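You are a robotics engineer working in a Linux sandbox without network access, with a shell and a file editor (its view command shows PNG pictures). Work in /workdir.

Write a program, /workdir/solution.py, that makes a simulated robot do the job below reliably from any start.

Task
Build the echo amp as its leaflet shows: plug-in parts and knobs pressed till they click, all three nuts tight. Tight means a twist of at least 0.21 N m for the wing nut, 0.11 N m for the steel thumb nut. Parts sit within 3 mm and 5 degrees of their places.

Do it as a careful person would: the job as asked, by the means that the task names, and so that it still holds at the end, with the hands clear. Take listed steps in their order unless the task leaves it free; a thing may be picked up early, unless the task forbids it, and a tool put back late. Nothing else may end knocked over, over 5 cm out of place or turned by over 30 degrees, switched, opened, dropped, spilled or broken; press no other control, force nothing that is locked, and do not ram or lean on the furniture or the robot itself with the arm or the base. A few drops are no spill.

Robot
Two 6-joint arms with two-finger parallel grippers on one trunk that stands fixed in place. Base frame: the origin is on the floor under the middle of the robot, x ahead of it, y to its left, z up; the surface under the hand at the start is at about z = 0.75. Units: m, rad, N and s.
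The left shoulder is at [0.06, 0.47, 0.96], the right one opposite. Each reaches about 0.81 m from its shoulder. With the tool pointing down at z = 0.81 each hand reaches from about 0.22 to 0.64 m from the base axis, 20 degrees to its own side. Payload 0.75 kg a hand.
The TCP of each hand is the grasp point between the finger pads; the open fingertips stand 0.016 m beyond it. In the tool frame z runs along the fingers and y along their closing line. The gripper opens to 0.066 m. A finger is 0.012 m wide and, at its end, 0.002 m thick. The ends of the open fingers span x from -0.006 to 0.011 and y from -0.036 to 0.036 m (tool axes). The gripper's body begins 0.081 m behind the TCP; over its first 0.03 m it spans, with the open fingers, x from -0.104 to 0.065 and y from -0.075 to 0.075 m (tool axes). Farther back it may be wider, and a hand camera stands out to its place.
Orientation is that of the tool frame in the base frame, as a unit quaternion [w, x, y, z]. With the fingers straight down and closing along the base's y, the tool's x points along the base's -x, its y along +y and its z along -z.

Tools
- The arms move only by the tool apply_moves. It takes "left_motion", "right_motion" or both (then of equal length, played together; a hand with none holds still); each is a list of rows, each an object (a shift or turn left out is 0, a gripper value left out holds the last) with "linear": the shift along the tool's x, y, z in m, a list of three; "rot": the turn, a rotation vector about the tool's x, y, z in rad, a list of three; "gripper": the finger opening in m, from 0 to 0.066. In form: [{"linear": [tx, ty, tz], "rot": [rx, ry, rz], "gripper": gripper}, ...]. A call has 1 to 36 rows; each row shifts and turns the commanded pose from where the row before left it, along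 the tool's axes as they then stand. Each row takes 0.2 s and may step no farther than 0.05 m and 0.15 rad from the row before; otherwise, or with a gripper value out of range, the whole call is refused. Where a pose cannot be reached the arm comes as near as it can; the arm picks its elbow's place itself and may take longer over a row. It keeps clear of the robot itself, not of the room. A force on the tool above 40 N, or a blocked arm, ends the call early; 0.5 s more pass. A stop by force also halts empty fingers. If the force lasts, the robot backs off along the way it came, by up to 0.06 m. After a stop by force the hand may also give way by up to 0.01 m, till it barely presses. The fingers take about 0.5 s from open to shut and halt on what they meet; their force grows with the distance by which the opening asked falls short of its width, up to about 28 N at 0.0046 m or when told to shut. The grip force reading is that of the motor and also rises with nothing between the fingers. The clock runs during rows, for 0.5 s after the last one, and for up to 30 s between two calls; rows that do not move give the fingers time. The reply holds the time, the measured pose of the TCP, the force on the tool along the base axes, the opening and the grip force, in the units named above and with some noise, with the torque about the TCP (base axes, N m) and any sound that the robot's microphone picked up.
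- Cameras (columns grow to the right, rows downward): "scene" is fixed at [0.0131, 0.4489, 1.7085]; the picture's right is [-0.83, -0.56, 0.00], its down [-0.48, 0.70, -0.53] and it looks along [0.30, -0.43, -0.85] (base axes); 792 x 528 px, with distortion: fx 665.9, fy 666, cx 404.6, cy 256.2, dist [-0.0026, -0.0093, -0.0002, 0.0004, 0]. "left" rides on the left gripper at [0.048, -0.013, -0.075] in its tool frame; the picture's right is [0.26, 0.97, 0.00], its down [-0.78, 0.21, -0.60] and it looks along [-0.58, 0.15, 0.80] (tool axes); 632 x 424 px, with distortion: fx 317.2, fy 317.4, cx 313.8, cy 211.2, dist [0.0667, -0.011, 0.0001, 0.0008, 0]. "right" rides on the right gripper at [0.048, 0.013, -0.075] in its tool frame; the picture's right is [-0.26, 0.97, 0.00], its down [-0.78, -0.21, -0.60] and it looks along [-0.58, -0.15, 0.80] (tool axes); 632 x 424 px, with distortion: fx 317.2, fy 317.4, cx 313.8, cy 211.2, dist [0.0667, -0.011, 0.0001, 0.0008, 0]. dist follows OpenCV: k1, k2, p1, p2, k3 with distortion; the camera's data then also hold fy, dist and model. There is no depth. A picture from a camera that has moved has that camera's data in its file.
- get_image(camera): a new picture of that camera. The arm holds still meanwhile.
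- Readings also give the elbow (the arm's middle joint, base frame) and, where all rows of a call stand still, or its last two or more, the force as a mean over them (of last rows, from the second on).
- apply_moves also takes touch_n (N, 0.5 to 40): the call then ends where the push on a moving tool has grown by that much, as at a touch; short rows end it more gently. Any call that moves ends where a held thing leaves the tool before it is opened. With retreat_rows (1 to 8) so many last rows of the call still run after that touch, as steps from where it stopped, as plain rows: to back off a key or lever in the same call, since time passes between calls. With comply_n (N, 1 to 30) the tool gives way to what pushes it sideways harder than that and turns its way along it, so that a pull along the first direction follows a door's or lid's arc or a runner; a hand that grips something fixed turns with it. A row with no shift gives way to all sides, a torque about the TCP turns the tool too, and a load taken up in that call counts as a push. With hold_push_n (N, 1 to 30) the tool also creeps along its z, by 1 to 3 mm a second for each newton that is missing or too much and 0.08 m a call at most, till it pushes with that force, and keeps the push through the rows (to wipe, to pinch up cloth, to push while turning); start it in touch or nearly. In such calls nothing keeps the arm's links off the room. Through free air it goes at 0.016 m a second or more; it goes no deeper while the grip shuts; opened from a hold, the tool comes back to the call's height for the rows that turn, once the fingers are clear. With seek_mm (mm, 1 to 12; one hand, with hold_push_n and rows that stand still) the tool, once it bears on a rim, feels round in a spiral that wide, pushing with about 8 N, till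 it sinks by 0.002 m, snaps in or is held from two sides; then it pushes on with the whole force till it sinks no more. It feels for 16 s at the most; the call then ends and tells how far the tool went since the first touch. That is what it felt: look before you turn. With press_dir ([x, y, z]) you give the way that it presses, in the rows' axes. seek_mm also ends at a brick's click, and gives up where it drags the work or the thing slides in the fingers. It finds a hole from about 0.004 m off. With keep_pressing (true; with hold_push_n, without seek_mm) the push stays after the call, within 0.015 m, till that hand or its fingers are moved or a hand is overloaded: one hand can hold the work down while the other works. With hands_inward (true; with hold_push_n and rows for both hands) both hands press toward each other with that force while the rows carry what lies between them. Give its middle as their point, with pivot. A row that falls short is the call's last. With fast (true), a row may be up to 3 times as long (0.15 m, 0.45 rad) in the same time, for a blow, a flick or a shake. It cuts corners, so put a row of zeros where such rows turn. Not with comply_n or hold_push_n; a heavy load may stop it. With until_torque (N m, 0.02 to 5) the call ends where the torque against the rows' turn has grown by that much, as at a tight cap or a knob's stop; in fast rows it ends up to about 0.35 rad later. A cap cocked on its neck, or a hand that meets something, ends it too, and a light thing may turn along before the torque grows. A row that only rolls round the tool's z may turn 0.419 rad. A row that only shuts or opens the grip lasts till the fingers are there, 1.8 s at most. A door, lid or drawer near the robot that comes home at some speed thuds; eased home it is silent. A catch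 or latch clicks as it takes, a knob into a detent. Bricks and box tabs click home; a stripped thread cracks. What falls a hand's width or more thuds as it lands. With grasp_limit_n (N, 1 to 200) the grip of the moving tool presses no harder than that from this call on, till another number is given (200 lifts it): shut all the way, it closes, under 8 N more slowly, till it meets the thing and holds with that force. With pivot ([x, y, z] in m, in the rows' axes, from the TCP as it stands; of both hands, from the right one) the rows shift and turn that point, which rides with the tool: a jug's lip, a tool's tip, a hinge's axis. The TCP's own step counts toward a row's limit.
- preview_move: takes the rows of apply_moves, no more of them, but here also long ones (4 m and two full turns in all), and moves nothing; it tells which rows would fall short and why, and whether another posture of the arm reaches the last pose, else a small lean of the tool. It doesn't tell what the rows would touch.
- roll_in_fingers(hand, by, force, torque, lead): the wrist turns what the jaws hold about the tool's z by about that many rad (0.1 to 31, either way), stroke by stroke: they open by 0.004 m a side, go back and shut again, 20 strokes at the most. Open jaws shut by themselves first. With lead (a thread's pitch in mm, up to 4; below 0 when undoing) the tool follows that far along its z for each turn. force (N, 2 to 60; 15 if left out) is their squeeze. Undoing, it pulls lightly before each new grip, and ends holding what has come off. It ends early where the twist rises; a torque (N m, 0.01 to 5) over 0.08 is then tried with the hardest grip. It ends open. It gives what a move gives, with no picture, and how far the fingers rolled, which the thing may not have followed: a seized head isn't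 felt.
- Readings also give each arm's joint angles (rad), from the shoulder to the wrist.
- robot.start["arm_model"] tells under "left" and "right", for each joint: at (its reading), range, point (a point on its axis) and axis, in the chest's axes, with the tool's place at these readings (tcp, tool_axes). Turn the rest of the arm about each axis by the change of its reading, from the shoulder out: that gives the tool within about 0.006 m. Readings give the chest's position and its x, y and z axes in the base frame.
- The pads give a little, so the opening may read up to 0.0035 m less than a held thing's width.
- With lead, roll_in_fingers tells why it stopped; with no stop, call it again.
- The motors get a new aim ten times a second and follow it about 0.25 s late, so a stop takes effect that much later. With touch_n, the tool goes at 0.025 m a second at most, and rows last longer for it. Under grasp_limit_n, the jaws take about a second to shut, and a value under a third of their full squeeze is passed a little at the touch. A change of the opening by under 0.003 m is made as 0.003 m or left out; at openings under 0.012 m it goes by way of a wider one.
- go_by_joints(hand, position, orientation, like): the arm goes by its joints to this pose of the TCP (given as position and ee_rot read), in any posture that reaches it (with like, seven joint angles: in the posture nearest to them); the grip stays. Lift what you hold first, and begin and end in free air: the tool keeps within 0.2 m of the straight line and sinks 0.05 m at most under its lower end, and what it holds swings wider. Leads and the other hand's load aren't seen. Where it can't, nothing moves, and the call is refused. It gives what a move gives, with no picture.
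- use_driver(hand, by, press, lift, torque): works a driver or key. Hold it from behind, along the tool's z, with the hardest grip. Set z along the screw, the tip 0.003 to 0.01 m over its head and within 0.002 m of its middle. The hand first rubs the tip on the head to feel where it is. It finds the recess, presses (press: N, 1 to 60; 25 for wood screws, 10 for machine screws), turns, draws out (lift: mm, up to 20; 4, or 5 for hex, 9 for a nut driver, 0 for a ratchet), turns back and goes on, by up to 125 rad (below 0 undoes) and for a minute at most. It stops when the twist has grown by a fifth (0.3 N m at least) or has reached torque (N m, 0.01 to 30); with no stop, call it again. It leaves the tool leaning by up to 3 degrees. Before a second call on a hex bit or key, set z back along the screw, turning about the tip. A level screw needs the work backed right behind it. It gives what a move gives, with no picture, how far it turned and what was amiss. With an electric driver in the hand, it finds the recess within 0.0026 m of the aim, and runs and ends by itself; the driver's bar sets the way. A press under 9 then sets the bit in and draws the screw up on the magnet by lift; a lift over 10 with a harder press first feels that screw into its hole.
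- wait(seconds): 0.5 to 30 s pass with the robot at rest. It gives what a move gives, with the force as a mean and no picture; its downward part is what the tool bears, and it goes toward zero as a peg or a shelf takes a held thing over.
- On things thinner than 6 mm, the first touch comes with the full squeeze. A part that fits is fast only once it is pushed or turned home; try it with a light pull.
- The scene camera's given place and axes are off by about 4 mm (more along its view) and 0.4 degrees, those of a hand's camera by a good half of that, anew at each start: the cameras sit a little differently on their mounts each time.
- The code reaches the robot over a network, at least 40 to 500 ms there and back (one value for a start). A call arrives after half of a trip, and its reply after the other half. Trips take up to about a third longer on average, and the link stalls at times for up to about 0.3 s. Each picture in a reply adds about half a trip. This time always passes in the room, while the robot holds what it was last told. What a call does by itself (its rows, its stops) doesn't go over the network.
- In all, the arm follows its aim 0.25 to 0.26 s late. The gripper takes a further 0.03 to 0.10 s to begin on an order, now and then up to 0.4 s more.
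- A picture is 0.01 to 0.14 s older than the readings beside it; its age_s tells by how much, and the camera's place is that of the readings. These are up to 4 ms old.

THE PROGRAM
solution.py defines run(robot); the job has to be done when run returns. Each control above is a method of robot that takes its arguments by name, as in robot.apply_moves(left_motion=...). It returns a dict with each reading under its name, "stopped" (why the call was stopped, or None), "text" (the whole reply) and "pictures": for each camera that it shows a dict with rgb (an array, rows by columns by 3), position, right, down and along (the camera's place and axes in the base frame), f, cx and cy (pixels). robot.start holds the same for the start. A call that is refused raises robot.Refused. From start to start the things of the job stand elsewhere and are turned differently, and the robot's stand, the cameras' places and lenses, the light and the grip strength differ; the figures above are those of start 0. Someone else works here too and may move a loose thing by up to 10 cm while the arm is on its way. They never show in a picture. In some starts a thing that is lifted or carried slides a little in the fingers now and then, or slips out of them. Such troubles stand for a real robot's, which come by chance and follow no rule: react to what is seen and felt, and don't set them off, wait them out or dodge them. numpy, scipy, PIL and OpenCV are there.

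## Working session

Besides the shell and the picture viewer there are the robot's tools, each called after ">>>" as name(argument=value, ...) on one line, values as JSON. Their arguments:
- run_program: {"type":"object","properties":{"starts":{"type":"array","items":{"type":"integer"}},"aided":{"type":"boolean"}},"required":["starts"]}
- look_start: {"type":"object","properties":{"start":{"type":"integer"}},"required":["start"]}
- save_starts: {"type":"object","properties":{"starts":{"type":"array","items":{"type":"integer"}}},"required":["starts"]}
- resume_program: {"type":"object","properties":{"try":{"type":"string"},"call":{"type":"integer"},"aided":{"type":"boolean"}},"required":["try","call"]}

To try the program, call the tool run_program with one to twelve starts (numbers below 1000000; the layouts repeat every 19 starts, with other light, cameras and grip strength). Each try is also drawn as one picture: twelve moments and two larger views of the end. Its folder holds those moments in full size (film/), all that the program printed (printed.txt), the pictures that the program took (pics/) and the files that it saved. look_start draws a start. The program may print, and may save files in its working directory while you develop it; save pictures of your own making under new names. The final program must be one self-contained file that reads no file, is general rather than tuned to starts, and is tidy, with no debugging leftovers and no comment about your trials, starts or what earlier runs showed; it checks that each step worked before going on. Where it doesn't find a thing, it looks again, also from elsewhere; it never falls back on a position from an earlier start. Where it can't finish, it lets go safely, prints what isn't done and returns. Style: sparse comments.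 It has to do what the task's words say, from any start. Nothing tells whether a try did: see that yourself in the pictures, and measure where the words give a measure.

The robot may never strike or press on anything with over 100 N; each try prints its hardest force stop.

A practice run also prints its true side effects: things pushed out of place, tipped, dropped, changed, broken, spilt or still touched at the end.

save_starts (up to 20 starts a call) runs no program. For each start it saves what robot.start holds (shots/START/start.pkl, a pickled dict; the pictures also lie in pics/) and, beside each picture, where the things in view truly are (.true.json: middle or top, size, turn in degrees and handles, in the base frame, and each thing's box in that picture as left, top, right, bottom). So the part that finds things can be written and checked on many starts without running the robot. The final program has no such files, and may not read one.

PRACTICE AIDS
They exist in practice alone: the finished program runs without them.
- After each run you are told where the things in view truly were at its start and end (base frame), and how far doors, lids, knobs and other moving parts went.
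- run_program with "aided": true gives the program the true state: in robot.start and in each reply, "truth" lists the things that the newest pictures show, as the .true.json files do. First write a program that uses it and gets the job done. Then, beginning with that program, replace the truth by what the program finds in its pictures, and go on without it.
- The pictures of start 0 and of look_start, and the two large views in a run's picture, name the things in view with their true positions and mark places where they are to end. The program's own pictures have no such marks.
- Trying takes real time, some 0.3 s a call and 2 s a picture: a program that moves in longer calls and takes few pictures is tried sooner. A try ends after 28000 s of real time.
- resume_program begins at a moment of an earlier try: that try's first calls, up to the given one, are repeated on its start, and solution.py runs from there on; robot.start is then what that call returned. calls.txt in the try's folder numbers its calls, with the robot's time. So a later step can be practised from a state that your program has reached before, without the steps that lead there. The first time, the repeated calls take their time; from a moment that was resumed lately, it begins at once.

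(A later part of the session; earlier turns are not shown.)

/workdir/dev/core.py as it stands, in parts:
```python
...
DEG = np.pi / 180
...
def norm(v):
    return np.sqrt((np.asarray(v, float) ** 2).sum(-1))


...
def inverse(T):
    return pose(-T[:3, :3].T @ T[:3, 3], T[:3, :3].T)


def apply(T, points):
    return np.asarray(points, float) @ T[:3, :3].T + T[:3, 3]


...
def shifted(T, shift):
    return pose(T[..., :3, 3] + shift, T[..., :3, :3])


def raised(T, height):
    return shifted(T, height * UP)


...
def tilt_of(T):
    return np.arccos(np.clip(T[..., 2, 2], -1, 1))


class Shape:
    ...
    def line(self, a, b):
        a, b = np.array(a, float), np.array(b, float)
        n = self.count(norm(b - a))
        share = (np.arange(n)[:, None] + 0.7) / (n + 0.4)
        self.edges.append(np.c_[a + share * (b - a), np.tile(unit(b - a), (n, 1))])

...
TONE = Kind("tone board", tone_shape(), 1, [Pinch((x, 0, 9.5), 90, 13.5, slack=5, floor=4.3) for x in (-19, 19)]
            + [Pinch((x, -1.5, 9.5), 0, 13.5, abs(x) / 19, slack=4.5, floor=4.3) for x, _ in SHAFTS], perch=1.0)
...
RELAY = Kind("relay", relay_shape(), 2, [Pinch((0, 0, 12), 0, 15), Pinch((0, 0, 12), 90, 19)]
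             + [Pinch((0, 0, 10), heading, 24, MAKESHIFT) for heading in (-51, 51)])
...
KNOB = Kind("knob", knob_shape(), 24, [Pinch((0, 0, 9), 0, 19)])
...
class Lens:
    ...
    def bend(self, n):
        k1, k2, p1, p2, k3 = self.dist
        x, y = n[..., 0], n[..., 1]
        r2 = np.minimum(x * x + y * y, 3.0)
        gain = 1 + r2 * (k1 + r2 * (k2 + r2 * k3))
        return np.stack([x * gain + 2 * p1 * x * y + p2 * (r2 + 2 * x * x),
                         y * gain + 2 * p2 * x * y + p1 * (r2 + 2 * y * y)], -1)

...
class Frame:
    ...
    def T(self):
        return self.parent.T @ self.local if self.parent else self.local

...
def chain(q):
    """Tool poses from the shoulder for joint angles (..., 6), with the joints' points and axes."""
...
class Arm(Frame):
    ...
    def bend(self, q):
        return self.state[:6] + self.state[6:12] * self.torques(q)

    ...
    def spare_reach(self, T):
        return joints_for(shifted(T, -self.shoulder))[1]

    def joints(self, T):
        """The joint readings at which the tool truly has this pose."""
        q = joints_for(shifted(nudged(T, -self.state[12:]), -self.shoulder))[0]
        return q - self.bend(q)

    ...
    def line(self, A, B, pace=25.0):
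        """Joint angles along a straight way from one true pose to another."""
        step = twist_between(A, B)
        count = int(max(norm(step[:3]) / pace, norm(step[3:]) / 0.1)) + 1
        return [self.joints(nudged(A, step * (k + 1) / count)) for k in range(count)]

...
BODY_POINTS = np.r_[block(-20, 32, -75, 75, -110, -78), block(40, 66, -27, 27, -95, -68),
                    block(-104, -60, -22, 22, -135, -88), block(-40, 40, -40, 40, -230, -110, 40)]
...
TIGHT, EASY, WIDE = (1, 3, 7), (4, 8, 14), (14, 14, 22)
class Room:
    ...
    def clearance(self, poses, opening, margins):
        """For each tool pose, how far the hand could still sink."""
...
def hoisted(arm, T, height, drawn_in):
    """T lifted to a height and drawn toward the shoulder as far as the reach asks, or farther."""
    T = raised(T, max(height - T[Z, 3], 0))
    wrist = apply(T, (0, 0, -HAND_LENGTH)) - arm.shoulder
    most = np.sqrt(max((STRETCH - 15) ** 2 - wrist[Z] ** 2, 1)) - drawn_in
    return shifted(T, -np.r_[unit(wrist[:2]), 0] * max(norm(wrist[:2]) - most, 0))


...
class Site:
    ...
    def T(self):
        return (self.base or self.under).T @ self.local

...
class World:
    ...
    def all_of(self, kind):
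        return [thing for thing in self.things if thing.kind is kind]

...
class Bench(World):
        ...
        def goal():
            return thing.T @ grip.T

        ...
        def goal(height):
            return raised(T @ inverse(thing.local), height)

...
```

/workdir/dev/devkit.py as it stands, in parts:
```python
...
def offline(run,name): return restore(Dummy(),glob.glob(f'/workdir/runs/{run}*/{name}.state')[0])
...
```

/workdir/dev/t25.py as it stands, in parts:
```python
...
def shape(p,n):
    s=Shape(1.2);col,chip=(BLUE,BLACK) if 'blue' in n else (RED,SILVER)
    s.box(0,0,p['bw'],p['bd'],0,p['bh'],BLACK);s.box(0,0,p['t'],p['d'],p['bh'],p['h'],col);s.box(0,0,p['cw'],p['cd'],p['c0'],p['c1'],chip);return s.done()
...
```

```bash
cd /workdir/dev; cat src/p9_bench.py
```

```text
# ---------------------------------------------------------------- handling things

# Tool poses, from a point, that show the point at a slant between the open fingers.
PEEKS = np.array([pose(R=DOWN @ about(Y, lean * DEG)) @ pose((back, 0, -height))
                  for lean in LEANS[:9] for back, height in ((55, 50), (70, 85))])


class Bench(World):
    """The arms' skills at the table."""

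    def travel(self, arm, goal, opening=None):
        if not self.other(arm).parked:
            self.park(self.other(arm))
        arm.parked = False
        self.steer(arm, goal, opening)

    def park(self, arm):
        side = np.sign(arm.shoulder[Y])
        self.steer(arm, pose((330, side * 480, 980), about(Z, -side * 0.3) @ DOWN))
        arm.parked = True

    def steer(self, arm, goal, opening=None, again=True):
        """Moves over everything to a pose. Near full stretch, friction alone may stop the arm; then it goes on once."""
        cargo = apply(arm.held.local, arm.held.shape.points) if arm.held else np.zeros((0, 3))
        path = route(self.room(), arm, goal, max(arm.gap, opening or 0), cargo)
        motions = np.diff([arm.exact_joints()] + path, axis=0)
        path = [q + arm.trail(motion) for q, motion in zip(path, motions) if np.abs(motion).max() > 0.004]
        try:
            arm.follow(path + path[-1:])
        except Overloaded:
            if not again or arm.spare_reach(arm.T) > 50:
                raise
            self.steer(arm, goal, opening, False)
        if opening is not None and abs(opening - arm.opening) > 0.5:
            arm.grip(opening)
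        arm.lead = np.zeros(6)

    def settle(self, arm, goal, sideways, upward):
        for _ in range(5):
            arm.land(goal)
            miss = apply(arm.T, PINCH) - apply(goal, PINCH)
            if norm(miss[:2]) < sideways and abs(miss[Z]) < upward:
                break

    def find_top(self, thing):
        """Looks at an end of a lying part to learn which end is its top."""
        tools = shifted(YAWS[:, None] @ PEEKS, thing.middle).reshape(-1, 4, 4)
        room, costs, votes = self.room([thing]), [], []
        for arm in self.arms:
            ways = (tools @ arm.camera.local)[:, :3, 3] - thing.middle
            sight = thing.middle + np.linspace(0.15, 1, 30)[:, None, None] * ways
            hidden = (sight[..., Z] < room.maps[4][room.cells(sight)]).any(0)
            costs.append(grasp_costs(self.room(), arm, raised(tools, -10), 52, 0.1) + 9 * hidden + norm(ways) / 40
                         + 8 * (1 - np.abs(unit(ways) @ thing.T[:3, Z])))
        costs = np.array(costs)
        for _ in range(4):
            a, k = np.unravel_index(costs.argmin(), costs.shape)
            costs[a, norm(tools[:, :3, 3] - tools[k, :3, 3]) < 35] += 3
            arm = self.arms[a]
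            self.travel(arm, tools[k], 66)
            if (arm.camera.place - thing.middle) @ thing.T[:3, Z] < 0:
                thing.local, votes = half_turned(thing.local, thing.shape), [-vote for vote in votes]
            view = self.view(arm)
            if not self.measure(view, arm, thing, NUDGED):
                self.lose(thing, "is not where it was")
            marked, plain = (view.shades(view.project(apply(thing.fit.T, points))[None])[0].mean(0)
                             for points in thing.kind.badge)
            silver = shade(SILVER) - shade(thing.shape.colour)
            votes.append((marked - plain) @ silver / (silver @ silver) - 0.24)
            self.note(view, arm, f"top {thing.name} {np.round(votes, 2)} {thing.fit.share:.2f}")
            if abs(sum(votes)) > 0.12:
                break
        if sum(votes) < 0:
            thing.local = half_turned(thing.local, thing.shape)
        thing.top_known = True

    def take(self, arm, thing, grip):
        start, width = thing.middle, grip.width

        def goal():
            return thing.T @ grip.T

        def check():
            if not self.look(arm, thing, doubt=NUDGED) or norm(thing.middle - start) > 12:
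                self.lose(thing, "is not where it was")

        self.travel(arm, raised(goal(), 42), self.room([thing]).opening(goal(), grip))
        check()
        arm.land(raised(goal(), 14))
        check()
        self.settle(arm, goal(), 1.0, 0.8)
        off = twist_between(np.eye(4), inverse(arm.T) @ goal())
        arm.grip(0)
        if not max(width - 4.5, 0.6 * width) < arm.gap < width + 2:
            raise Failed(f"the grip missed the {thing.name}")
        thing.origin = thing.T
        thing.reset(arm, nudged(np.eye(4), off * (1, 0, 1, 0, 1, 0)) @ inverse(grip.T), IN_HAND)
        arm.held, arm.load, arm.hold = thing, thing.kind.weight, grip

    def check_grip(self, arm, at_amp=False):
        """Measures how the held thing lies in the fingers."""
        thing = arm.held
        if arm.gap < 0.5 * arm.hold.width or not self.look(arm, thing, SLIPPED, at_amp):
            raise Failed(f"the {thing.name} is not in the fingers as it was")

    def let_go(self, arm, parent):
        thing, arm.held, arm.load = arm.held, None, 0.0
        thing.attach(parent)
        arm.grip(self.room([thing]).opening(arm.T, arm.hold))
        arm.rise(35)

    def set_down(self, arm, T, checked=True):
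        thing = arm.held

        def goal(height):
            return raised(T @ inverse(thing.local), height)

        self.travel(arm, goal(25))
        if checked:
            self.check_grip(arm)
        arm.land(goal(4))
        arm.sink(thing.place[Z] - T[Z, 3] + 1)
        self.let_go(arm, None)
        thing.reset(None, T, SET_DOWN)
        if not self.look(arm, thing, doubt=NUDGED):
            self.lose(thing, "did not stay as it was set down")

    def free(self, arm):
        """Puts back what the hand carries, opens it and lifts it clear."""
        thing = arm.held
        for _ in range(2):
            if arm.held and not thing.mounted and arm.gap > 0.5 * arm.hold.width:
                with suppress(Failed):
                    arm.rise(25)
                    self.set_down(arm, thing.origin, checked=False)
        if arm.held and thing.mounted:
            thing.attach(None if thing is self.chassis else self.chassis)
        elif arm.held:
            self.things.remove(thing)
        arm.held, arm.load = None, 0.0
        with suppress(Stopped):
            arm.grip(min(arm.gap + 10, 66))
            arm.rise(45)

    def drag(self, arm, goal):
        """Pulls what the hand grips along the table till the tool is at the goal."""
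        lead = np.zeros(6)
        for _ in range(10):
            way = twist_between(arm.T, goal)
            if norm(way[:2]) < 5:
                break
            q = arm.joints(nudged(arm.T, way * min(1, 20 / norm(way[:2]))))
            arm.go(q + lead)
            lead = np.clip(lead + 0.6 * (q - arm.exact_joints()), -0.1, 0.1)
        arm.go(arm.exact_joints())

    def haul(self, chassis, goal):
        """Slides the chassis over the table."""
        costs = self.costs(self.room([chassis]), CHASSIS, [chassis.T, goal], 0.3).sum(0)[..., 0]
        a, g = np.unravel_index(costs.argmin(), costs.shape)
        if np.isinf(costs.min()):
            raise Failed("the chassis is out of reach")
        arm = self.arms[a]
        self.take(arm, chassis, CHASSIS.grips[g])
        for _ in range(8):
            chassis.loosen(NUDGED / 4 + IN_HAND / 4)
            way = twist_between(chassis.T, goal) if self.look(arm, chassis, doubt=NUDGED) else np.zeros(6)
            print("   haul", arm.name, way[:3].round(), (way[3:] / DEG).round(1), round(arm.gap, 1))
            if norm(way[:2]) < 7:
                break
            self.drag(arm, nudged(chassis.T, way * min(1, 45 / norm(way[:2]))) @ inverse(chassis.local))
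        self.let_go(arm, None)
        chassis.reset(None, CHASSIS.resting(chassis.T), spread((3, 3, 1), (0.1, 0.1, 2)))
        if not self.look(arm, chassis, doubt=NUDGED):
            raise Failed("the chassis is not where it was left")

    def spots(self, room, thing, goal):
        """Poses in which to set a thing down, for either arm and between the two, and how cramped they are."""
        grid = np.array([(x, y, TABLE_Z) for x in range(290, 640, 10) for y in range(-520, 530, 10)])
        free = room.free_radius(grid) - min(thing.shape.radius, 40)
        far = np.array([norm(grid[:, :2] - arm.shoulder[:2]) for arm in self.arms])
        detour = norm(grid - thing.place) + norm(grid - goal)
        merits = [np.minimum(free, 90) - 0.5 * np.maximum(np.abs(d - 420) - 50, 0) - 0.05 * detour for d in far]
        merits += [np.minimum(free, 40) - 0.5 * np.maximum(far[k], 650) - np.maximum(far[1 - k], 560) for k in (0, 1)]
        merits += [np.minimum(free, 55) - np.maximum(far.max(0), 570)]
        chosen, left = [], free > 12
        for merit in merits + merits:
            if left.any():
                chosen.append(np.where(left, merit, -np.inf).argmax())
                left &= norm(grid - grid[chosen[-1]]) > 25
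        poses = thing.kind.poses
        if tilt_of(thing.T) > 2.5:
            poses = np.r_[poses, poses[tilt_of(poses) < 1] @ thing.kind.flip]
        poses = shifted(poses, grid[chosen, None]).reshape(-1, 4, 4)
        free = room.free_radius(placed(poses, thing.shape.points)).min(1)
        return poses[free > 10], np.maximum(50 - free[free > 10], 0) / 20

    def costs(self, room, kind, poses, lean_cost):
        """Grasp costs by pose, arm, grip and symmetric turn of the part."""
        tools = np.reshape(poses, (-1, 1, 1, 4, 4)) @ kind.turns @ kind.tools[:, None]
        return np.stack([grasp_costs(room, arm, tools, kind.widths[:, None], lean_cost) for arm in self.arms],
                        1) + kind.fines[:, None]

    def plan(self, thing, site):
        """The arm and grip to take a thing with, and where to set it down first. With no site, it is only put aside."""
        kind, room, toll = thing.kind, self.room([thing]), REGRASP * (1 + thing.regrasps / 2)
        here = self.costs(room, kind, thing.T, 0.3)[0]
        direct = np.full(here.shape[:2], np.inf)
        if site:
            direct = self.costs(room, kind, site.T, 1e3 if site.torque else 2.0)[0].min(-1)
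            direct[:, kind.fines >= MAKESHIFT] = np.inf
        onward = direct
        if (here.min(-1) + direct).min() > toll:
            poses, cramped = self.spots(room, thing, site.T[:3, 3] if site else thing.place)
            there = self.costs(room, kind, poses, 0.3) + cramped[:, None, None, None] / 2
            detour = norm(poses[:, :3, 3] - thing.place) / 400
            for _ in range(4):
                beyond = (there.min(-1) + onward).min((1, 2)) if site else detour
                through = there + toll + beyond[:, None, None, None]
                onward = np.minimum(direct, through.min((0, 3), initial=np.inf))
        total = here + onward[..., None]
        a, g, turn_index = np.unravel_index(total.argmin(), total.shape)
        if total.min() > 100:
            raise Failed(f"no way to bring the {thing.name} to its place")
        stop = None
        if direct[a, g] > onward[a, g]:
            k, other_turn = np.unravel_index(through[:, a, g].argmin(), through[:, a, g].shape)
            stop = poses[k] @ kind.turns[other_turn]
        self.total = total.min()
        return self.arms[a], g, kind.turns[turn_index], stop

    def ease(self, thing, without=(), ghosts=()):
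        """The cost of the best grip on a thing where it lies, as if other things were gone or were there."""
        return self.costs(Room(self.ground, self.bodies([thing, *without]) + list(ghosts)), thing.kind, thing.T, 0.3).min()

    def clear_away(self, things, area):
        """Puts things aside, off the area that these points span."""
        ground = self.ground.copy()
        Room.stamp(self.ground, area * (1, 1, 0) + (TABLE_Z + 0.5) * UP)
        try:
            for thing in things:
                self.lift(thing, None)
        finally:
            self.ground = ground

    def unblock(self, thing):
        """Moves a loose neighbour that keeps the hand from a thing."""
        if np.isinf(self.ease(thing)):
            for other in sorted(self.loose(), key=lambda other: norm(other.place - thing.place))[1:6]:
                if np.isfinite(self.ease(thing, [other])) and np.isfinite(self.ease(other)):
                    return self.clear_away([other], thing.place + 75 * YAWS[:, :3, X])

    def lift(self, thing, site):
        """Picks a thing up and, if it needs another grip, sets it down. Returns the arm that still holds it."""
        self.unblock(thing)
        if not thing.top_known and tilt_of(thing.T) > 1:
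            self.find_top(thing)
        arm, g, turned, stop = self.plan(thing, site)
        thing.local, grip = thing.local @ turned, thing.kind.grips[g]
        if stop is None and thing.shape.radius > 50:
            self.travel(arm, raised(site.T @ grip.T, 45), 66)
            if not self.bearings(self.view(arm), arm):
                raise Failed("the amp is not where it was")
        self.take(arm, thing, grip)
        arm.rise(20)
        self.check_grip(arm)
        if stop is None:
            return arm
        self.set_down(arm, stop)
        thing.regrasps += 1
        return None

    def fetch(self, thing, site):
        """Gets the thing into a hand that can bring it to its site. Returns that arm."""
        for _ in range(7):
            arm = self.lift(thing, site)
            if arm:
                return arm
        raise Failed(f"the {thing.name} could not be regrasped")

    def enter(self, arm, site):
        """Lines the held part up over its site and lowers it in, feeling around if it does not go."""
        thing = arm.held
        tools = site.T @ site.kind.turns @ inverse(thing.local)
        awkward = grasp_costs(self.room(), arm, tools, arm.hold.width, 1.0)
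        roll = joints_for(shifted(tools, -arm.shoulder))[0][:, 5]
        site.local = site.local @ site.kind.turns[(np.minimum(awkward, 50) + 0.1 * np.abs(roll + 1.5 * (site.torque > 0))).argmin()]

        def goal(height, side=0):
            return shifted(site.T @ inverse(thing.local), side + (site.entry + height) * UP)

        self.travel(arm, goal(60 if thing.kind is HOOD else 25))
        self.check_grip(arm, True)
        bias = np.zeros(3)
        for attempt in range(10):
            side = 0.45 * np.sqrt(max(attempt - 1, 0)) * about(Z, 2.4 * attempt)[:, X]
            for landing in range(5):
                arm.land(goal(3, side + bias))
                if not landing:
                    self.check_grip(arm, True)
                off = apply(thing.T, site.keys) - apply(goal(3, side + bias) @ thing.local, site.keys)
                if norm(off[:, :2]).max() < site.play * (1 + landing / 5):
                    break
            before = site.miss(thing)
            arm.sink(site.miss(thing)[1] - site.entry + 4.5)
            for depth in (-np.inf, 0.8):
                if depth < site.entry - site.miss(thing)[1] < 2.2:
                    print("   stuck", np.round(site.miss(thing), 2), arm.force)
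                    arm.go(arm.aim + arm.lean_on(-3 * UP, thing.place))
            print("   enter", attempt, landing, np.round(before, 2), np.round(site.miss(thing), 2), bias.round(1), arm.force)
            if site.entry - site.miss(thing)[1] > 2.2:
                return
            if site.entry - site.miss(thing)[1] < 0.8:
                bias = np.clip(bias + 0.5 * (site.T[:3, 3] + side - thing.place) * (1, 1, 0), -2, 2)
        raise Failed(f"the {thing.name} does not go in")

    def press(self, arm, site, point, forces):
        """Bears down harder and harder till the part is heard to click or something gives."""
        q, level = arm.aim, arm.place[Z]
        with suppress(Stopped):
            for force in forces:
                if "snap" in arm.heard or arm.place[Z] < level - 2.5:
                    break
                arm.go(q + arm.lean_on(-force * UP, point))
                print("   press", force, arm.force, round(arm.place[Z] - level, 1), arm.heard)
            arm.go(q)
        site.done = "snap" in arm.heard

    def insert(self, thing, site):
        """Brings a part to its site. A nut is left in the fingers, on the start of its thread."""
        arm = self.fetch(thing, site)
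        arm.heard = ""
        self.enter(arm, site)
        site.part, site.arm, thing.mounted = thing, arm, True
        if site.torque:
            arm.sink(site.miss(thing)[1] - 4)
            return
        arm.sink(site.miss(thing)[1] + 0.5)
        if site.clicks:
            self.press(arm, site, thing.place, (7, 10, 13, 16))
        else:
            arm.go(arm.aim + arm.lean_on(-3 * UP, thing.place))
        print("   seat", np.round(site.miss(thing), 2))
        self.chassis.loosen(JOLTED * (1 + site.miss(thing)[0] ** 2))
        self.let_go(arm, site.base)
        thing.reset(site.base, site.local @ spin(yaw_of(inverse(site.T) @ thing.T)), SEATED)
        seen = self.look(arm, thing, SLIPPED, True)
        sideways, height = site.miss(thing)
        print("   left", seen, np.round(site.miss(thing), 2))
        site.done |= not site.clicks and seen and sideways < 3 and height < 2

    def push_home(self, site):
        """Presses on the top of a part that stands in its socket, with the fingertips."""
        thing, kind = site.part, site.kind
        top = thing.shape.high[Z] * UP
        grips = (kind.turns[:, None] @ kind.tools[kind.widths == kind.widths[0]]).reshape(-1, 4, 4)
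        grips = shifted(grips, top - (grips @ (PINCH[X], 0, TIP, 1))[:, :3])
        room, tools = self.room([thing]), thing.T @ grips
        costs = np.array([grasp_costs(room, arm, tools, -3, 2.0) + 0.01 * norm((tools - arm.T)[:, :3, Y]) + arm.parked
                          for arm in self.arms])
        a, g = np.unravel_index(costs.argmin(), costs.shape)
        arm, grip = self.arms[a], grips[g]
        self.travel(arm, raised(thing.T @ grip, 25), 0 if kind.shape.high[:2].max() < 11 else 12)
        if not self.look(arm, thing, SLIPPED, True) or site.miss(thing)[0] > 4:
            site.give_up()
        self.settle(arm, raised(thing.T @ grip, 4), 1.2, 2)
        arm.heard = ""
        arm.sink(4.5)
        self.press(arm, site, apply(thing.T, top), (10, 14, 18, 21))
        arm.rise(30)
        self.chassis.loosen(JOLTED)

    def regrip(self, site, ahead):
        """Grips a nut on its thread, so far ahead of the roll axis."""
        nut, arm, winged = site.part, site.arm, site.kind is WING

        def goal():
            heading = joints_for(shifted(pose(nut.place, DOWN), -arm.shoulder))[0][5] + 1.45
            heading += wrap(yaw_of(nut.T) - heading, np.pi) if winged else 0
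            R = about(Z, heading) @ DOWN
            return pose(nut.place + (TIP + (4.5 if winged else 3.8) - site.miss(nut)[1]) * UP - ahead * R[:, X], R)

        if arm.parked or norm(arm.place - nut.place) > 35:
            self.travel(arm, raised(goal(), 25), 42 if winged else 26)
            if not self.look(arm, nut, SLIPPED, True):
                site.give_up()
        self.settle(arm, goal(), 1.0, 0.7)
        arm.grip(0)
        nut.attach(arm)
        arm.held = nut

    def screw(self, site):
        """Turns a nut home in strokes. A wing nut is tight at its torque, a round one once the fingers have slipped on it."""
        nut, arm, winged = site.part, site.arm, site.kind is WING
        height, free, proof, near_seat, unseen = min(site.miss(nut)[1], 5.0), [], 0.0, False, 0
        for stroke in range(32):
            if not arm.held:
                self.regrip(site, 2.5 if near_seat else 0.8)
            start, idle = arm.aim, np.mean(free) if free else 0.1
            if winged:
                extra = arm.twist(np.pi, 0.45, idle + 1.45 * site.torque) - idle
                proof += 0.5 * (near_seat and extra[-1] >= 1.45 * site.torque)
            else:
                extra = (arm.twist(1.8, 0.3) if near_seat else arm.twist(np.pi, 0.45)) - idle
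                proof += near_seat * max(extra.mean(), 0) / (2.7 * site.torque)
            free += list(extra + idle) if stroke and height > 2 else []
            height = max(height - (arm.aim - start)[5] / 7.3, 0)
            seated = site.local @ pose((0, 0, height), about(Z, yaw_of(inverse(site.T) @ nut.T)))
            nut.reset(site.base, seated, spread((0.3, 0.3, 0.5), (0.3, 0.3, 15 if winged else 1)))
            arm.held = None
            self.chassis.loosen(4 * JOLTED)
            arm.grip(42 if winged else 26)
            if not stroke or height < 1.5:
                self.look(arm, nut, at_amp=True)
            arm.go(start)
            unseen = 0 if self.look(arm, nut, at_amp=True) else unseen + 1
            height = site.miss(nut)[1]
            near_seat = height < 0.7 or height < 2 and extra.mean() > 0.06
            print("   stroke", stroke, np.round(site.miss(nut), 1), round(idle, 3), (extra * 100).round(), round(proof, 2), TRUE(self, nut))
            if unseen > 2 and not proof:
                site.give_up()
            if proof >= 1:
                site.done = True
                return arm.rise(35)
        raise Failed(f"the {nut.name} does not tighten")
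```

```bash
cd /workdir/dev; cat src/pA_job.py; cat devkit.py; cat e16.py; cat build.py; cat ed.py; cat fl.sh
```

```text
# ---------------------------------------------------------------- the job

# Where a hand goes to survey its side of the table: x, y, z, yaw and lean in degrees.
TOUR = ([(320, 120, 1090, 0, 8)] + [(270, y, 960, 0, 0) for y in (20, 190, 360, 520)]
        + [(400, y, 950, 0, 12) for y in (450, 250, 70)]
        + [(480, y, 970, 90, 18) for y in (130, 250, 370)] + [(480, y, 970, -90, 18) for y in (400, 280, 160)])


class Job(Bench):
    def __init__(self, robot):
        super().__init__(robot)
        self.sites, self.tours = [], 0

    def survey(self):
        """Tours the table with both hand cameras, each time along another way."""
        shots, offset = [], about(Z, 2.4 * self.tours) @ (30, 0, -15) * (self.tours > 0)
        self.tours += 1
        for arm in self.arms:
            side = np.sign(arm.shoulder[Y])
            for x, y, z, yaw, lean in TOUR:
                R = about(Y, -lean * DEG) @ about(Z, side * (yaw + offset[Y] / 2) * DEG) @ DOWN
                self.travel(arm, pose((x, side * y, z) + offset, R), 66)
                shots.append((arm, arm.reply, arm.picture()))
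        self.keep(shots)
        try:
            self.take_stock(shots)
        finally:
            for arm in self.arms:
                arm.call("wait", seconds=0.5)

    def berth(self, chassis):
        """The shift of the chassis that brings its sites best into reach, and the loose things in its way."""
        shifts = np.array([(x, y, 0) for x in range(-220, 50, 10) for y in range(-150, 160, 10)], float)
        way = np.linspace(0, 1, 13)[:, None, None, None] * shifts[:, None]
        small = [thing for thing in self.loose() if thing.kind.perch < 2 and thing.kind is not HOOD]
        free = self.room(small + [chassis]).free_radius(apply(chassis.T, chassis.shape.footprint(0, 24)) + way).min(2)
        cost = np.where((free[2:] >= np.clip(free[0] - 1, 2, 10)).all(0) | ~shifts.any(1), 0, np.inf)
        cost += norm(shifts) / 80 + np.maximum(16 - free[-1], 0) / 8 + 0.7 * shifts.any(1)
        hinders = []
        for thing in small:
            points = apply(inverse(chassis.T), apply(thing.T, thing.shape.points[::4]) - way)
            gap = (np.abs(points[..., :2]) - chassis.shape.high[:2]).max(-1).min(2)
            hinders.append((gap < np.minimum(gap[0] - 1, 12)).any(0) | (gap[-1] < 14))
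            cost += (3 if thing.kind is TONE else 1) * hinders[-1]
        for site in self.sites:
            options = []
            for arm in self.arms:
                far = norm((site.T[:3, 3] + shifts - arm.shoulder)[:, :2]) + 20 * (site.kind is HOOD)
                handed = all(norm((thing.place - arm.shoulder)[:2]) > 700 for thing in self.all_of(site.kind))
                options.append((np.maximum(far - 550, 0) / 30) ** 2 + 50 * (site.torque > 0) * (far > 580)
                               + handed * (1.5 + site.kind.shape.radius / 25))
            cost += np.min(options, 0)
        best = cost.argmin()
        print("   berth", shifts[best], round(cost[best], 1), "stay", round(cost[~shifts.any(1)][0], 1),
              [thing.name for thing, hinder in zip(small, hinders) if hinder[best]])
        return shifts[best], [thing for thing, hinder in zip(small, hinders) if hinder[best]]

    def make_room(self):
        """Clears the way and slides the chassis to where both hands reach it."""
        chassis = self.chassis
        for _ in range(3):
            shift, hindrances = self.berth(chassis)
            lane = apply(chassis.T, chassis.shape.footprint(20))
            self.clear_away(hindrances, np.r_[lane, lane + shift])
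            if not shift.any():
                return
            self.haul(chassis, shifted(chassis.T, shift))

    def make_way(self, site):
        """Puts aside the loose things that the hood would put out of reach."""
        hood = self.all_of(HOOD)[0]
        near = [thing for thing in self.loose() if thing is not hood and norm(thing.place - site.T[:3, 3]) < 220]
        self.clear_away([thing for thing in near if self.ease(thing, [hood], [(hood.shape, site.T)]) > 5],
                        apply(site.T, hood.shape.footprint(30)))

    def pick(self, site):
        """The part for a site. Like parts are shared out from right to left."""
        spare = sorted((thing for thing in self.loose() if thing.kind is site.kind), key=lambda thing: thing.place[Y])
        places = sorted(other.T[Y, 3] for other in self.sites if other.kind is site.kind and not other.part)
        if not spare:
            raise Failed(f"no {site.kind.name} is in sight")
        return spare[min(places.index(site.T[Y, 3]), len(spare) - 1)]

    def fill(self, site):
        """Does one step of the leaflet. A part that will not click is taken out, and turned over if it may be upside down."""
        thing = site.part or self.pick(site)
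        if site.kind is HOOD and not site.part:
            self.make_way(site)
        for _ in range(3):
            if not site.part:
                self.insert(thing, site)
            if site.torque:
                self.screw(site)
            elif site.clicks and not site.done:
                self.push_home(site)
            if site.done:
                return
            site.disown()
            if not site.clicks:
                break
            if len(site.kind.rests) > 1:
                thing.local = thing.local @ site.kind.flip
        raise Failed(f"the {site.kind.name} is not seated")

    def work(self):
        """Goes on from where the job stands."""
        self.survey()
        if not any(site.part for site in self.sites):
            if self.missing():
                self.survey()
            self.sites = leaflet(self.chassis)
            self.make_room()
        for site in self.undone():
            self.fill(site)

    def undone(self):
        return [site for site in self.sites if not site.done]

    def build(self):
        """Works till the amp is built or the same step has gone wrong several times."""
        for arm in self.arms:
            self.measure_fingers(arm, self.robot.start["pictures"][arm.name])
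        setbacks = []
        while setbacks.count(len(self.undone())) < 5:
            try:
                return self.work()
            except Failed as trouble:
                print(f"Setback: {trouble}.")
                setbacks.append(len(self.undone()))
                for arm in self.arms:
                    if not arm.parked:
                        self.free(arm)


def run(robot):
    job = Job(robot)
    job.build()
    for arm in job.arms:
        with suppress(Failed):
            job.park(arm)
    undone = [site.kind.name for site in job.undone()] if job.sites else ["everything"]
    print("Not done: " + ", ".join(undone) + "." if undone else "The amp is built.")
import pickle,os,json,time,glob,io
import core
from core import *
np.set_printoptions(legacy="1.25",precision=2,suppress=True,linewidth=170)
KINDS={k.name:k for k in vars(core).values() if isinstance(k,Kind)}
ALIAS={'amplifier chassis':'chassis','amplifier hood':'hood','steel thumb nut':'thumb nut','flat fuse':'fuse','blue player module':'blue module','red radio module':'red module'}
def kind_of(n):
    n=ALIAS.get(n,n)
    return KINDS.get(n) or (KNOB if 'knob' in n else None)
def truth_pose(t):
    k=kind_of(t['name']);R=about(Z,t['yaw']*DEG)
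    if t['tilt']>45: R=R@about(X,np.pi/2)
    return pose(np.array(t['centre'])*1000-R@k.shape.middle,R)
def from_truth(b,truth):
    for t in truth:
        k=kind_of(t['name'])
        if k is None: print('unknown',t['name']);continue
        T=truth_pose(t)
        if abs(T[2,3]-750)<2.5 and t['tilt']<45 or k is CHASSIS: T[2,3]=750
        b.add(k,T,np.diag(np.r_[1,1,2 if k is CHASSIS else .3,.3*DEG,.3*DEG,1*DEG]**2))
NV=[0]
def snap(b,view,arm,tag=''):
    os.makedirs('views',exist_ok=True)
    pickle.dump(dict(tag=tag,hand=arm.name,pic=view.picture,camera=view.camera,tool=arm.T,gap=arm.gap,time=arm.reply['time'],
        things=[(t.name,t.T,getattr(t.parent,'name',None)) for t in b.things],truth=b.robot.truth),open(f'views/{NV[0]:03d}.pkl','wb'));NV[0]+=1
_vi=View.__init__
def vi(self,picture,*a,**k): _vi(self,picture,*a,**k);self.picture=picture
View.__init__=vi
_measure=World.measure;TXT=[]
def measure(self,view,arm,t,*a,**k):
    before=inverse(arm.camera.T)@t.T;t.fit=None
    ok=_measure(self,view,arm,t,*a,**k)
    d=twist_between(arm.camera.T@before,t.T)
    if t.fit and t.fit.count: TXT.append(f"|{t.name[:5]}{'' if ok else ' NO'} {t.fit.share:.2f}/{t.fit.count} {norm(d[:3]):.1f} {norm(d[3:])/DEG:.1f}")
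    return ok
World.measure=measure
_view=World.view
def view(self,*a,**k): World.last=v=_view(self,*a,**k);return v
World.view=view
_look=World.look
def look(self,arm,*a,**k):
    TXT.clear();ok=_look(self,arm,*a,**k)
    print(f'  v{NV[0]} {arm.name[0]}'+''.join(TXT));snap(self,World.last,arm)
    return ok
World.look=look
_bear=World.bearings
def bearings(self,view,arm,*a):
    import sys
    if sys._getframe(1).f_code.co_name!='lift': return _bear(self,view,arm,*a)
    TXT.clear();ok=_bear(self,view,arm);print(f'  v{NV[0]} {arm.name[0]}'+''.join(TXT));snap(self,view,arm);return ok
World.bearings=bearings
def note(self,view,arm,txt): print(f'  v{NV[0]} {arm.name[0]}',txt);snap(self,view,arm)
World.note=note
class P(pickle.Pickler):
    def persistent_id(s,o):
        if o is s.robot: return 'robot'
        if isinstance(o,Kind): return 'K'+o.name
        if isinstance(o,Shape):
            for k in KINDS.values():
                if k.shape is o: return 'S'+k.name
class U(pickle.Unpickler):
    def persistent_load(s,p): return s.robot if p=='robot' else KINDS[p[1:]] if p[0]=='K' else KINDS[p[1:]].shape
def save(b,name):
    for t in b.things: t.fit=None
    with open(name+'.state','wb') as f: p=P(f);p.robot=b.robot;p.dump(b)
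    print('SAVED',name,'call',b.robot.calls,'t',max(a.reply['time'] for a in b.arms))
def restore(robot,path):
    with open(path,'rb') as f: u=U(f);u.robot=robot;return u.load()
class Counting:
    def __init__(s,robot,calls=0): s._r=robot;s.calls=calls;s.start=robot.start;s.Refused=robot.Refused;s.verbose=False;s.truth=None
    def __getattr__(s,n):
        f=getattr(s._r,n)
        def g(**k):
            s.calls+=1
            try: r=f(**k)
            except s.Refused as e: print('    REFUSED',s.calls,n,e,np.round(k.get('like',0),2));raise
            if r.get('truth'): s.truth=r['truth']
            extra=[l for l in r['text'].split('\n') if l and not l.startswith(('time','left_','right_','chest','truth','stops so far','stopped in','left joints allow','right joints allow'))] if n!='get_image' else []
            if r.get('stopped') or extra: print(f'    #{s.calls} {n[:2]} t={r.get("time")}',(r.get("stopped") or '')[:90],[l[:150] for l in extra if not l.startswith('stopped (')])
            return r
        return g
def st(arm,goal=None,tag=''):
    s=f'  {tag} t={arm.reply["time"]} p={arm.place.round(1)} gap={arm.gap:.1f} gf={arm.reply[arm.name+"_gripper_force"]} F={arm.force} tq={arm.reply[arm.name+"_torque"]} lag={((arm.aim-arm.exact_joints())*1e3).round(0)}'
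    if goal is not None: e=twist_between(goal,arm.T);s+=f' err={e[:3].round(1)} {(e[3:]/DEG).round(1)}'
    print(s)
_call=Arm.call
def call(self,control,**k):
    try: _call(self,control,**k)
    finally:
        r=self.reply
        with open('joints.log','ab') as f: pickle.dump(dict(hand=self.name,control=control,aim=self.aim.copy(),q=self.exact_joints(),F=self.force,tq=np.array(r[self.name+'_torque']),stop=r['stopped'],t=r['time'],T=self.T,held=getattr(self.held,'name',None),gap=self.gap),f)
Arm.call=call
def resume(robot,run,name,calls):
    robot=Counting(robot,calls);b=restore(robot,glob.glob(f'/workdir/runs/{run}*/{name}.state')[0]);return robot,b
def one(b,k,i=0): return b.all_of(k)[i]
def rel(thing,site,tag=''):
    L=inverse(site)@thing.T;print(f'  {tag} rel {L[:3,3].round(2)} rot {(turn_vector(L[:3,:3])/DEG).round(1)}')
class Dummy:
    calls=0;Refused=Exception
def offline(run,name): return restore(Dummy(),glob.glob(f'/workdir/runs/{run}*/{name}.state')[0])
def why(b,thing,T,arms=None,top=4):
    k=thing.kind;room=b.room([thing]);rows=[]
    for arm in arms or b.arms:
        for g,(G,w) in enumerate(zip(k.tools,k.widths)):
            P=T@k.turns@G;c=grasp_costs(room,arm,P,w,1.);sp=np.minimum(arm.spare_reach(P),arm.spare_reach(raised(P,40))+2);o=opening_for(w,3)
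            for i in range(len(P)):
                p=P[i:i+1]
                if sp[i]>-10 and tilt_of(p[0])>124*DEG and abs(p[0,2,1])<.15:
                    cl=[room.above(p,BODY_POINTS,7)[0]-7]+[room.above(p,np.r_[x+(0,o/2,0),(x+(0,o/2,0))*(1,-1,1)],m)[0] for x,m in((TIP_POINTS,1),(SHANK_POINTS,3))]
                    rows.append((min(min(cl),sp[i]-14),f'     {arm.name[0]} g{g} w{w} lean {180-tilt_of(p[0])/DEG:.0f} cost {c[i]:.1f} spare {sp[i]:.0f} body/tip/shank {np.round(cl)}'))
    for _,r in sorted(rows,reverse=True)[:top]: print(r)
def wall(b,x): Room.stamp(b.ground,np.array([(xx,y,1500) for xx in (x,950) for y in (-900,800)]))

_plan=Bench.plan
def plan(self,thing,site):
    t0=time.time();arm,g,tu,stop=r=_plan(self,thing,site);G=thing.T@tu@thing.kind.tools[g]
    print('PLAN',thing.name,arm.name,'grip',g,thing.kind.widths[g],'tilt',round(180-tilt_of(G)/DEG),'at',thing.place.round(),'stop',None if stop is None else (stop[:3,3].round(),round(tilt_of(stop)/DEG)),f'cost {self.total:.1f} {time.time()-t0:.1f}s');return r
Bench.plan=plan

def keep(self,shots):
    pack=lambda p: dict(p,rgb=cv2.imencode('.png',p['rgb'])[1])
    start=dict(self.robot.start);start['pictures']={k:pack(p) for k,p in start['pictures'].items()}
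    log=[dict(hand=a.name,reply={k:v for k,v in r.items() if k not in('pictures','text')},pic=pack(p),truth=[]) for a,r,p in shots]
    pickle.dump((start,log),open(f'tour{self.tours}.pkl','wb'))
Job.keep=keep

import sys,traceback,builtins
OUT=sys.stdout;SUM=[];NS=[0]
def where(e): return ' < '.join(f'{f.name}:{f.lineno}' for f in traceback.extract_tb(e.__traceback__)[::-1] if f.filename.endswith('core.py'))
_fill=Job.fill
def fill(self,site):
    i=self.sites.index(site)+2;save(self,f's{i}_{NS[0]}');print('=====',i,site.kind.name);self.step=i;_fill(self,site)
Job.fill=fill
_work=Job.work
def work(self):
    try:
        if getattr(self,'skip',False):
            self.skip=False
            for site in self.undone(): self.fill(site)
        else: _work(self)
    except Exception as e:
        NS[0]+=1;print('\nFAIL',repr(e),where(e));SUM.append(f'#{self.robot.calls} v{NV[0]} s{getattr(self,"step",0)} {str(e)[:55]} [{where(e)[:40]}]');save(self,f'f{NS[0]}')
        if NS[0]>=Job.most: raise KeyError('enough')
        raise
Job.work=work;Job.most=7
_mr=Job.make_room
def make_room(self): print();save(self,f's1_{NS[0]}');_mr(self)
Job.make_room=make_room
def drive(robot,state=None,skip=True):
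    t=time.time();sys.stdout=open('log.txt','w',buffering=1)
    try:
        if state: robot,b=resume(robot,*state);b.skip=skip;b.measure_fingers=lambda *a:None
        else: b=Job(Counting(robot))
        if state:
            del b.measure_fingers;Job.measure_fingers=lambda *a:None
            if not skip:
                for arm in b.arms:
                    if not arm.parked: b.free(arm)
        b.build()
        for arm in b.arms: b.park(arm)
    except Exception as e: SUM.append('CRASH '+repr(e)[:80]+where(e)[:60])
    finally: sys.stdout=OUT
    print('\n'.join(SUM[-7:]));print('undone',len(b.undone()),'wall',round((time.time()-t)/60),'cpu',round(time.process_time()))
def TRUE(b,thing):
    c=[t for t in b.robot.truth or [] if kind_of(t['name']) is thing.kind]
    if not c: return ''
    t=min(c,key=lambda t:norm(np.array(t['centre'])*1000-thing.middle));return f"T z{t['centre'][2]*1000:.1f} y{t['yaw']:.0f}"
core.TRUE=TRUE
def run(robot): drive(robot)
import sys,glob
src=''.join(open(f).read() for f in sorted(glob.glob('/workdir/dev/src/p*.py')))
open('/workdir/dev/core.py','w').write(src)
if len(sys.argv)>1:
    src='import sys\nsys.path.insert(0,"/workdir/dev")\nfrom devkit import *\n'+open('/workdir/dev/'+sys.argv[1]).read()
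open('/workdir/solution.py','w').write(src.rstrip()+'\n')
def sub(f,a,b,n=1):
    f=f if '/' in f or f.endswith('.py') else __import__('glob').glob(f'/workdir/dev/src/{f}_*')[0]
    s=open(f).read(); assert s.count(a)>=1,(f,a)
    if n: assert s.count(a)==n,(f,a,s.count(a))
    open(f,'w').write(s.replace(a,b))
def between(f,a,b,new):
    f=f if '/' in f or f.endswith('.py') else __import__('glob').glob(f'/workdir/dev/src/{f}_*')[0]
    s=open(f).read();i=s.index(a);j=s.index(b,i) if b else len(s)
    open(f,'w').write(s[:i]+new+s[j:])
# fl.sh RUN n_before [which]
grep -v 'SAVED s' /workdir/runs/$1/log.txt | grep -B$2 -A${4:-1} -m${3:-9} '^FAIL' | cut -c1-${W:-190}
```

```bash
cd /workdir/dev; for s in 41 42 46 53; do echo "######## $s"; W=170 bash fl.sh 054_start$s 9 2 2; done
```

```text
######## 41
   seat [0.52 0.83]
  v69 r|chass 0.85/194 0.5 0.1|tone  0.87/73 0.1 0.0|main  0.75/528 0.6 0.6
   left True [0.78 0.08]
===== 7 fuse
  v70 r top fuse [-0.23] 0.89
PLAN fuse right grip 100 25.37996256892433 tilt 32 at [ 675. -234.  752.] stop (array([ 392., -388.,  752.]), 90) cost 26.3 0.8s
  v71 r|fuse 1.00/77 0.3 0.1
  v72 r|fuse 0.99/76 0.1 0.1

FAIL Failed('the grip missed the fuse') take:1808 < lift:1977 < fetch:1989 < insert:2044 < fill:2229 < work:2252
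SAVED f1 call 501 t 648.8
Setback: the grip missed the fuse.
######## 42
  v55 l|chass 0.77/229 0.0 0.0|wing  NO 0.34/32 0.0 0.0
   stroke 13 [0. 0.] 0.063 [39.] 1.0 T z798.0 y25
===== 5 tone board
PLAN tone board right grip 0 13.5 tilt 0 at [ 588. -451.  749.] stop None cost 0.0 0.0s
  v56 r|chass 0.86/534 0.7 0.1
  v57 r|tone  0.93/484 0.2 0.3
  v58 r|tone  0.86/372 0.1 0.1
  v59 r|tone  0.83/119 0.8 0.4

FAIL Failed('no free way for the arm') route:1225 < steer:1738 < travel:1728 < enter:2005 < insert:2046 < fill:2229 < work:2252
SAVED f1 call 437 t 643.1
Setback: no free way for the arm.
######## 46
   enter 0 1 [ 0.48 14.87] [0.36 7.79] [0. 0. 0.] [ 1.2 -3.2  3.9]
    #1432 go t=1805.0  ['heard: snap']
   press 7 [ 3.9 -7.1 17.8] -0.9 heard: snap
   seat [0.25 0.52]
  v245 l|hood 0.86/175 0.2 0.1|tone  NO 0.38/18 0.0 0.0|thumb 0.81/42 0.2 0.0|knob 0.87/57 0.2 0.0|knob 0.89/108 0.5 0.0
   left True [0.42 0.  ]
===== 19 knob
PLAN knob left grip 7 19 tilt 32 at [647. 380. 750.] stop (array([460., 290., 750.]), 0) cost 5.7 0.1s

FAIL Failed('no free way for the arm') route:1225 < steer:1738 < travel:1728 < take:1800 < lift:1977 < fetch:1989 < insert:2044 < fill:2229 < work:2252
SAVED f1 call 1436 t 1808.1
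Setback: no free way for the arm.
######## 53
   seat [ 0.76 -2.32]
  v79 r|main  0.74/539 0.5 0.1|chass 0.76/179 0.4 0.1|tone  0.89/202 0.1 0.0|fuse 0.91/63 0.1 0.0
   left True [ 0.11 -0.  ]
===== 8 relay
PLAN relay right grip 4 15 tilt 16 at [ 592. -434.  750.] stop None cost 2.3 0.1s
  v80 r|relay 1.00/87 0.3 0.4
  v81 r|relay 0.82/100 0.2 0.4
  v82 r|relay 0.77/61 0.8 0.7

FAIL Failed('no free way for the arm') route:1225 < steer:1738 < travel:1728 < enter:2005 < insert:2046 < fill:2229 < work:2252
SAVED f1 call 538 t 781.6
Setback: no free way for the arm.
  v83 r|relay 0.97/111 0.7 0.4
===== 8 relay
PLAN relay right grip 4 15 tilt 17 at [ 592. -433.  750.] stop None cost 2.3 0.0s
  v84 r|relay 0.91/101 0.2 0.1
  v85 r|relay 0.77/93 0.2 0.1
  v86 r|relay 0.77/60 0.4 0.6

FAIL Failed('no free way for the arm') route:1225 < steer:1738 < travel:1728 < enter:2005 < insert:2046 < fill:2229 < work:2252
SAVED f2 call 624 t 905.7
Setback: no free way for the arm.
```

```bash
cd /workdir/dev; cat > t28.py <<'E'
from devkit import *
import sys
def diag(b,arm,goal,opening):
    room=b.room();cargo=apply(arm.held.local, arm.held.shape.points) if arm.held else np.zeros((0, 3))
    start=arm.T
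    print('start',start[:3,3].round(),round(180-tilt_of(start)/DEG),'goal',goal[:3,3].round(),round(180-tilt_of(goal)/DEG),arm.q.round(2),arm.joints(goal).round(2))
    for height, drawn_in in itertools.product((825, 855, 890, 930, 980, 1040), (0, 120)):
        A, B = hoisted(arm, start, height, drawn_in), hoisted(arm, goal, height, drawn_in)
        if min(arm.spare_reach(A), arm.spare_reach(B)) < -10: print(height,drawn_in,'reach',arm.spare_reach(A).round(), arm.spare_reach(B).round());continue
        a, b_ = arm.joints(A), arm.joints(B)
        path = arm.line(start, A) + list(np.linspace(a, b_, int(np.abs(b_ - a).max() / 0.04) + 2)) + arm.line(B, goal)
        poses = shifted(chain(np.array(path) + arm.bend(a))[0], arm.shoulder)
        away = np.minimum(*(np.maximum(norm((poses - end)[:, :2, 3]), 100 * norm((poses - end)[:, :3, :3]).max(1)) for end in (start, goal)))
        out=[]
        for chosen, margins, rise in ((away > 20, WIDE, 22), ((away > 6) & (away <= 20), EASY, 8)):
            if chosen.any():
                P=poses[chosen];c=room.clearance(P,opening,margins);k=c.argmin();bx=(P[k,X,:3]@BODY_POINTS.T+P[k,X,3])
                out.append((round(c[k]-rise),P[k,:3,3].round(),round(bx.min()),round(bx.max())))
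        print(height,drawn_in,out)
for run,name,kind,si in (('054_start42','f1',TONE,3),('054_start53','f1',RELAY,6)):
    b=offline(run,name);arm=[a for a in b.arms if a.held][0];site=b.sites[si]
    diag(b,arm,raised(site.T@inverse(arm.held.local),site.entry+25),arm.gap)
b=offline('054_start46','f1');th=min(b.all_of(KNOB),key=lambda t:norm(t.place-(647,380,750)));arm=b.arms[0]
diag(b,arm,raised(th.T@KNOB.tools[7],42),37)
print(np.nonzero(b.ground[:,1280]>1400)[0][0]+100)
E
python3 t28.py; W=170 bash fl.sh 054_start53 7 1 9 | tail -22
```

```text
start [ 589. -467.  789.] 1 goal [273.  21. 834.] 1 [-0.    0.82  1.21  0.02  1.1  -1.75] [1.15 0.77 1.14 0.02 1.22 2.66]
825 0 [(-641, array([ 589., -445.,  825.]), 514, 666), (30, array([288.,  14., 833.]), 211, 366)]
825 120 [(-232, array([245., -44., 834.]), 170, 321)]
855 0 [(-612, array([ 588., -428.,  855.]), 512, 665), (52, array([288.,  14., 855.]), 211, 366)]
855 120 [(-210, array([243., -47., 855.]), 168, 320), (33, array([ 572., -467.,  805.]), 496, 652)]
890 0 [(-577, array([ 588., -428.,  890.]), 512, 665), (87, array([288.,  14., 890.]), 211, 366)]
890 120 [(-175, array([241., -53., 890.]), 166, 317), (33, array([ 577., -467.,  805.]), 500, 657)]
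930 0 [(-537, array([ 588., -428.,  930.]), 512, 665), (127, array([288.,  14., 930.]), 211, 366)]
930 120 [(-151, array([243., -49., 914.]), 168, 319), (36, array([ 577., -467.,  809.]), 501, 657)]
980 0 [(-487, array([ 588., -428.,  980.]), 512, 665), (177, array([288.,  14., 980.]), 211, 366)]
980 120 [(-140, array([246., -41., 925.]), 171, 322), (37, array([ 578., -467.,  810.]), 501, 658)]
1040 0 [(13, array([ 514., -219., 1040.]), 443, 621), (122, array([270.,  14., 925.]), 195, 347)]
1040 120 [(-129, array([246., -42., 937.]), 171, 322), (37, array([ 578., -467.,  809.]), 502, 658)]
start [ 590. -433.  794.] 16 goal [291.  32. 822.] 16 [ 0.07  0.66  1.52  0.02  0.69 -0.14] [ 1.24  0.8   1.15 -0.32  1.14  1.45]
825 0 [(-608, array([ 587., -390.,  824.]), 484, 667), (16, array([304.,  25., 825.]), 202, 382)]
825 120 [(-184, array([ 522., -259.,  822.]), 432, 608), (50, array([ 579., -420.,  825.]), 474, 658)]
855 0 [(-578, array([ 587., -389.,  854.]), 484, 667), (46, array([304.,  25., 855.]), 202, 382)]
855 120 [(-154, array([ 524., -269.,  852.]), 432, 609), (32, array([285.,  15., 830.]), 181, 363)]
890 0 [(-543, array([ 587., -388.,  889.]), 484, 667), (82, array([304.,  25., 890.]), 203, 383)]
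890 120 [(-99, array([ 516., -268.,  887.]), 425, 601), (37, array([285.,  18., 835.]), 182, 363)]
930 0 [(-503, array([ 587., -388.,  929.]), 484, 667), (122, array([304.,  25., 930.]), 203, 383)]
930 120 [(-141, array([262., -50., 930.]), 158, 340), (41, array([286.,  18., 840.]), 182, 364)]
980 0 [(-453, array([ 587., -386.,  980.]), 484, 667), (172, array([305.,  25., 980.]), 204, 384)]
980 120 [(-110, array([260., -54., 960.]), 157, 338), (43, array([286.,  20., 842.]), 183, 364)]
1040 0 [(-392, array([ 588., -401., 1040.]), 484, 668), (145, array([289.,  26., 943.]), 185, 366)]
1040 120 [(-96, array([ 255.,  -69., 1000.]), 152, 333), (42, array([ 583., -434.,  816.]), 476, 662)]
start [270.  36. 865.] 0 goal [640. 384. 809.] 32 [-1.15  0.56  1.41  0.05  1.19  0.14] [-0.1   0.72  1.45 -0.43  0.51 -2.32]
825 0 [(-273, array([603., 293., 829.]), 474, 652), (12, array([283.,  39., 863.]), 202, 360)]
825 120 [(-221, array([589., 303., 829.]), 457, 637), (45, array([623., 385., 825.]), 465, 653)]
855 0 [(-247, array([604., 296., 853.]), 473, 652), (12, array([283.,  39., 864.]), 202, 359)]
855 120 [(-183, array([584., 299., 854.]), 454, 632), (53, array([633., 384., 824.]), 476, 663)]
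890 0 [(-214, array([601., 291., 886.]), 473, 650), (37, array([283.,  39., 889.]), 201, 359)]
890 120 [(-129, array([567., 280., 886.]), 448, 618), (44, array([264.,  48., 878.]), 182, 341)]
930 0 [(-174, array([602., 293., 926.]), 473, 651), (77, array([283.,  39., 929.]), 201, 359)]
930 120 [(-60, array([560., 285., 926.]), 439, 611), (53, array([264.,  47., 887.]), 183, 341)]
980 0 [(-124, array([603., 295., 976.]), 473, 651), (127, array([283.,  39., 979.]), 201, 359)]
980 120 [(-105, array([250.,  77., 961.]), 168, 327), (50, array([266.,  44., 885.]), 184, 343)]
1040 0 [(-65, array([ 601.,  291., 1036.]), 472, 650), (187, array([ 283.,   39., 1039.]), 201, 359)]
1040 120 [(-113, array([252.,  73., 953.]), 170, 329), (54, array([265.,  45., 888.]), 184, 342)]
695
   left True [ 0.11 -0.  ]
===== 8 relay
PLAN relay right grip 4 15 tilt 16 at [ 592. -434.  750.] stop None cost 2.3 0.1s
  v80 r|relay 1.00/87 0.3 0.4
  v81 r|relay 0.82/100 0.2 0.4
  v82 r|relay 0.77/61 0.8 0.7

FAIL Failed('no free way for the arm') route:1225 < steer:1738 < travel:1728 < enter:2005 < insert:2046 < fill:2229 < work:2252
SAVED f1 call 538 t 781.6
Setback: no free way for the arm.
  v83 r|relay 0.97/111 0.7 0.4
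===== 8 relay
PLAN relay right grip 4 15 tilt 17 at [ 592. -433.  750.] stop None cost 2.3 0.0s
  v84 r|relay 0.91/101 0.2 0.1
  v85 r|relay 0.77/93 0.2 0.1
  v86 r|relay 0.77/60 0.4 0.6
```

```bash
cd /workdir/runs; for d in 04[7-9]* 05*; do f=$d/log.txt; [ -f $f ] || continue; n=$(grep -c '^PLAN' $f); echo -n "$d($n): "; awk '/^PLAN/{k++; p=$2" "$3} /left the tool|thud/{ if ($1 ~ /^#/) printf "[lift %d %s %s %s] ", k, p, $3, ($0 ~ /thud/ ? "thud" : "")}' $f; echo; done
```

```text
051_start25(0): 
051_start27(0): 
051_start28(0): 
051_start29(0): 
051_start30(0): 
051_start36(0): 
051_start5(19): 
051_start7(35): 
052_start12(10): 
052_start13(36): [lift 11 main board t=905.8 ] 
052_start14(10): 
052_start25(11): 
052_start27(5): 
052_start28(10): [lift 6 tone board t=519.0 ] 
052_start29(37): 
052_start30(32): 
052_start36(31): [lift 1 ring transformer t=219.7 ] 
054_start39(29): 
054_start40(33): 
054_start41(32): 
054_start42(32): 
054_start46(33): 
054_start47(25): [lift 1 ring transformer t=148.8 ] 
054_start52(9): [lift 9 main board t=846.8 thud] 
054_start53(36): 
054_start54(7): 
054_start56(33): [lift 31 thumb nut t=1711.3 ] 
```

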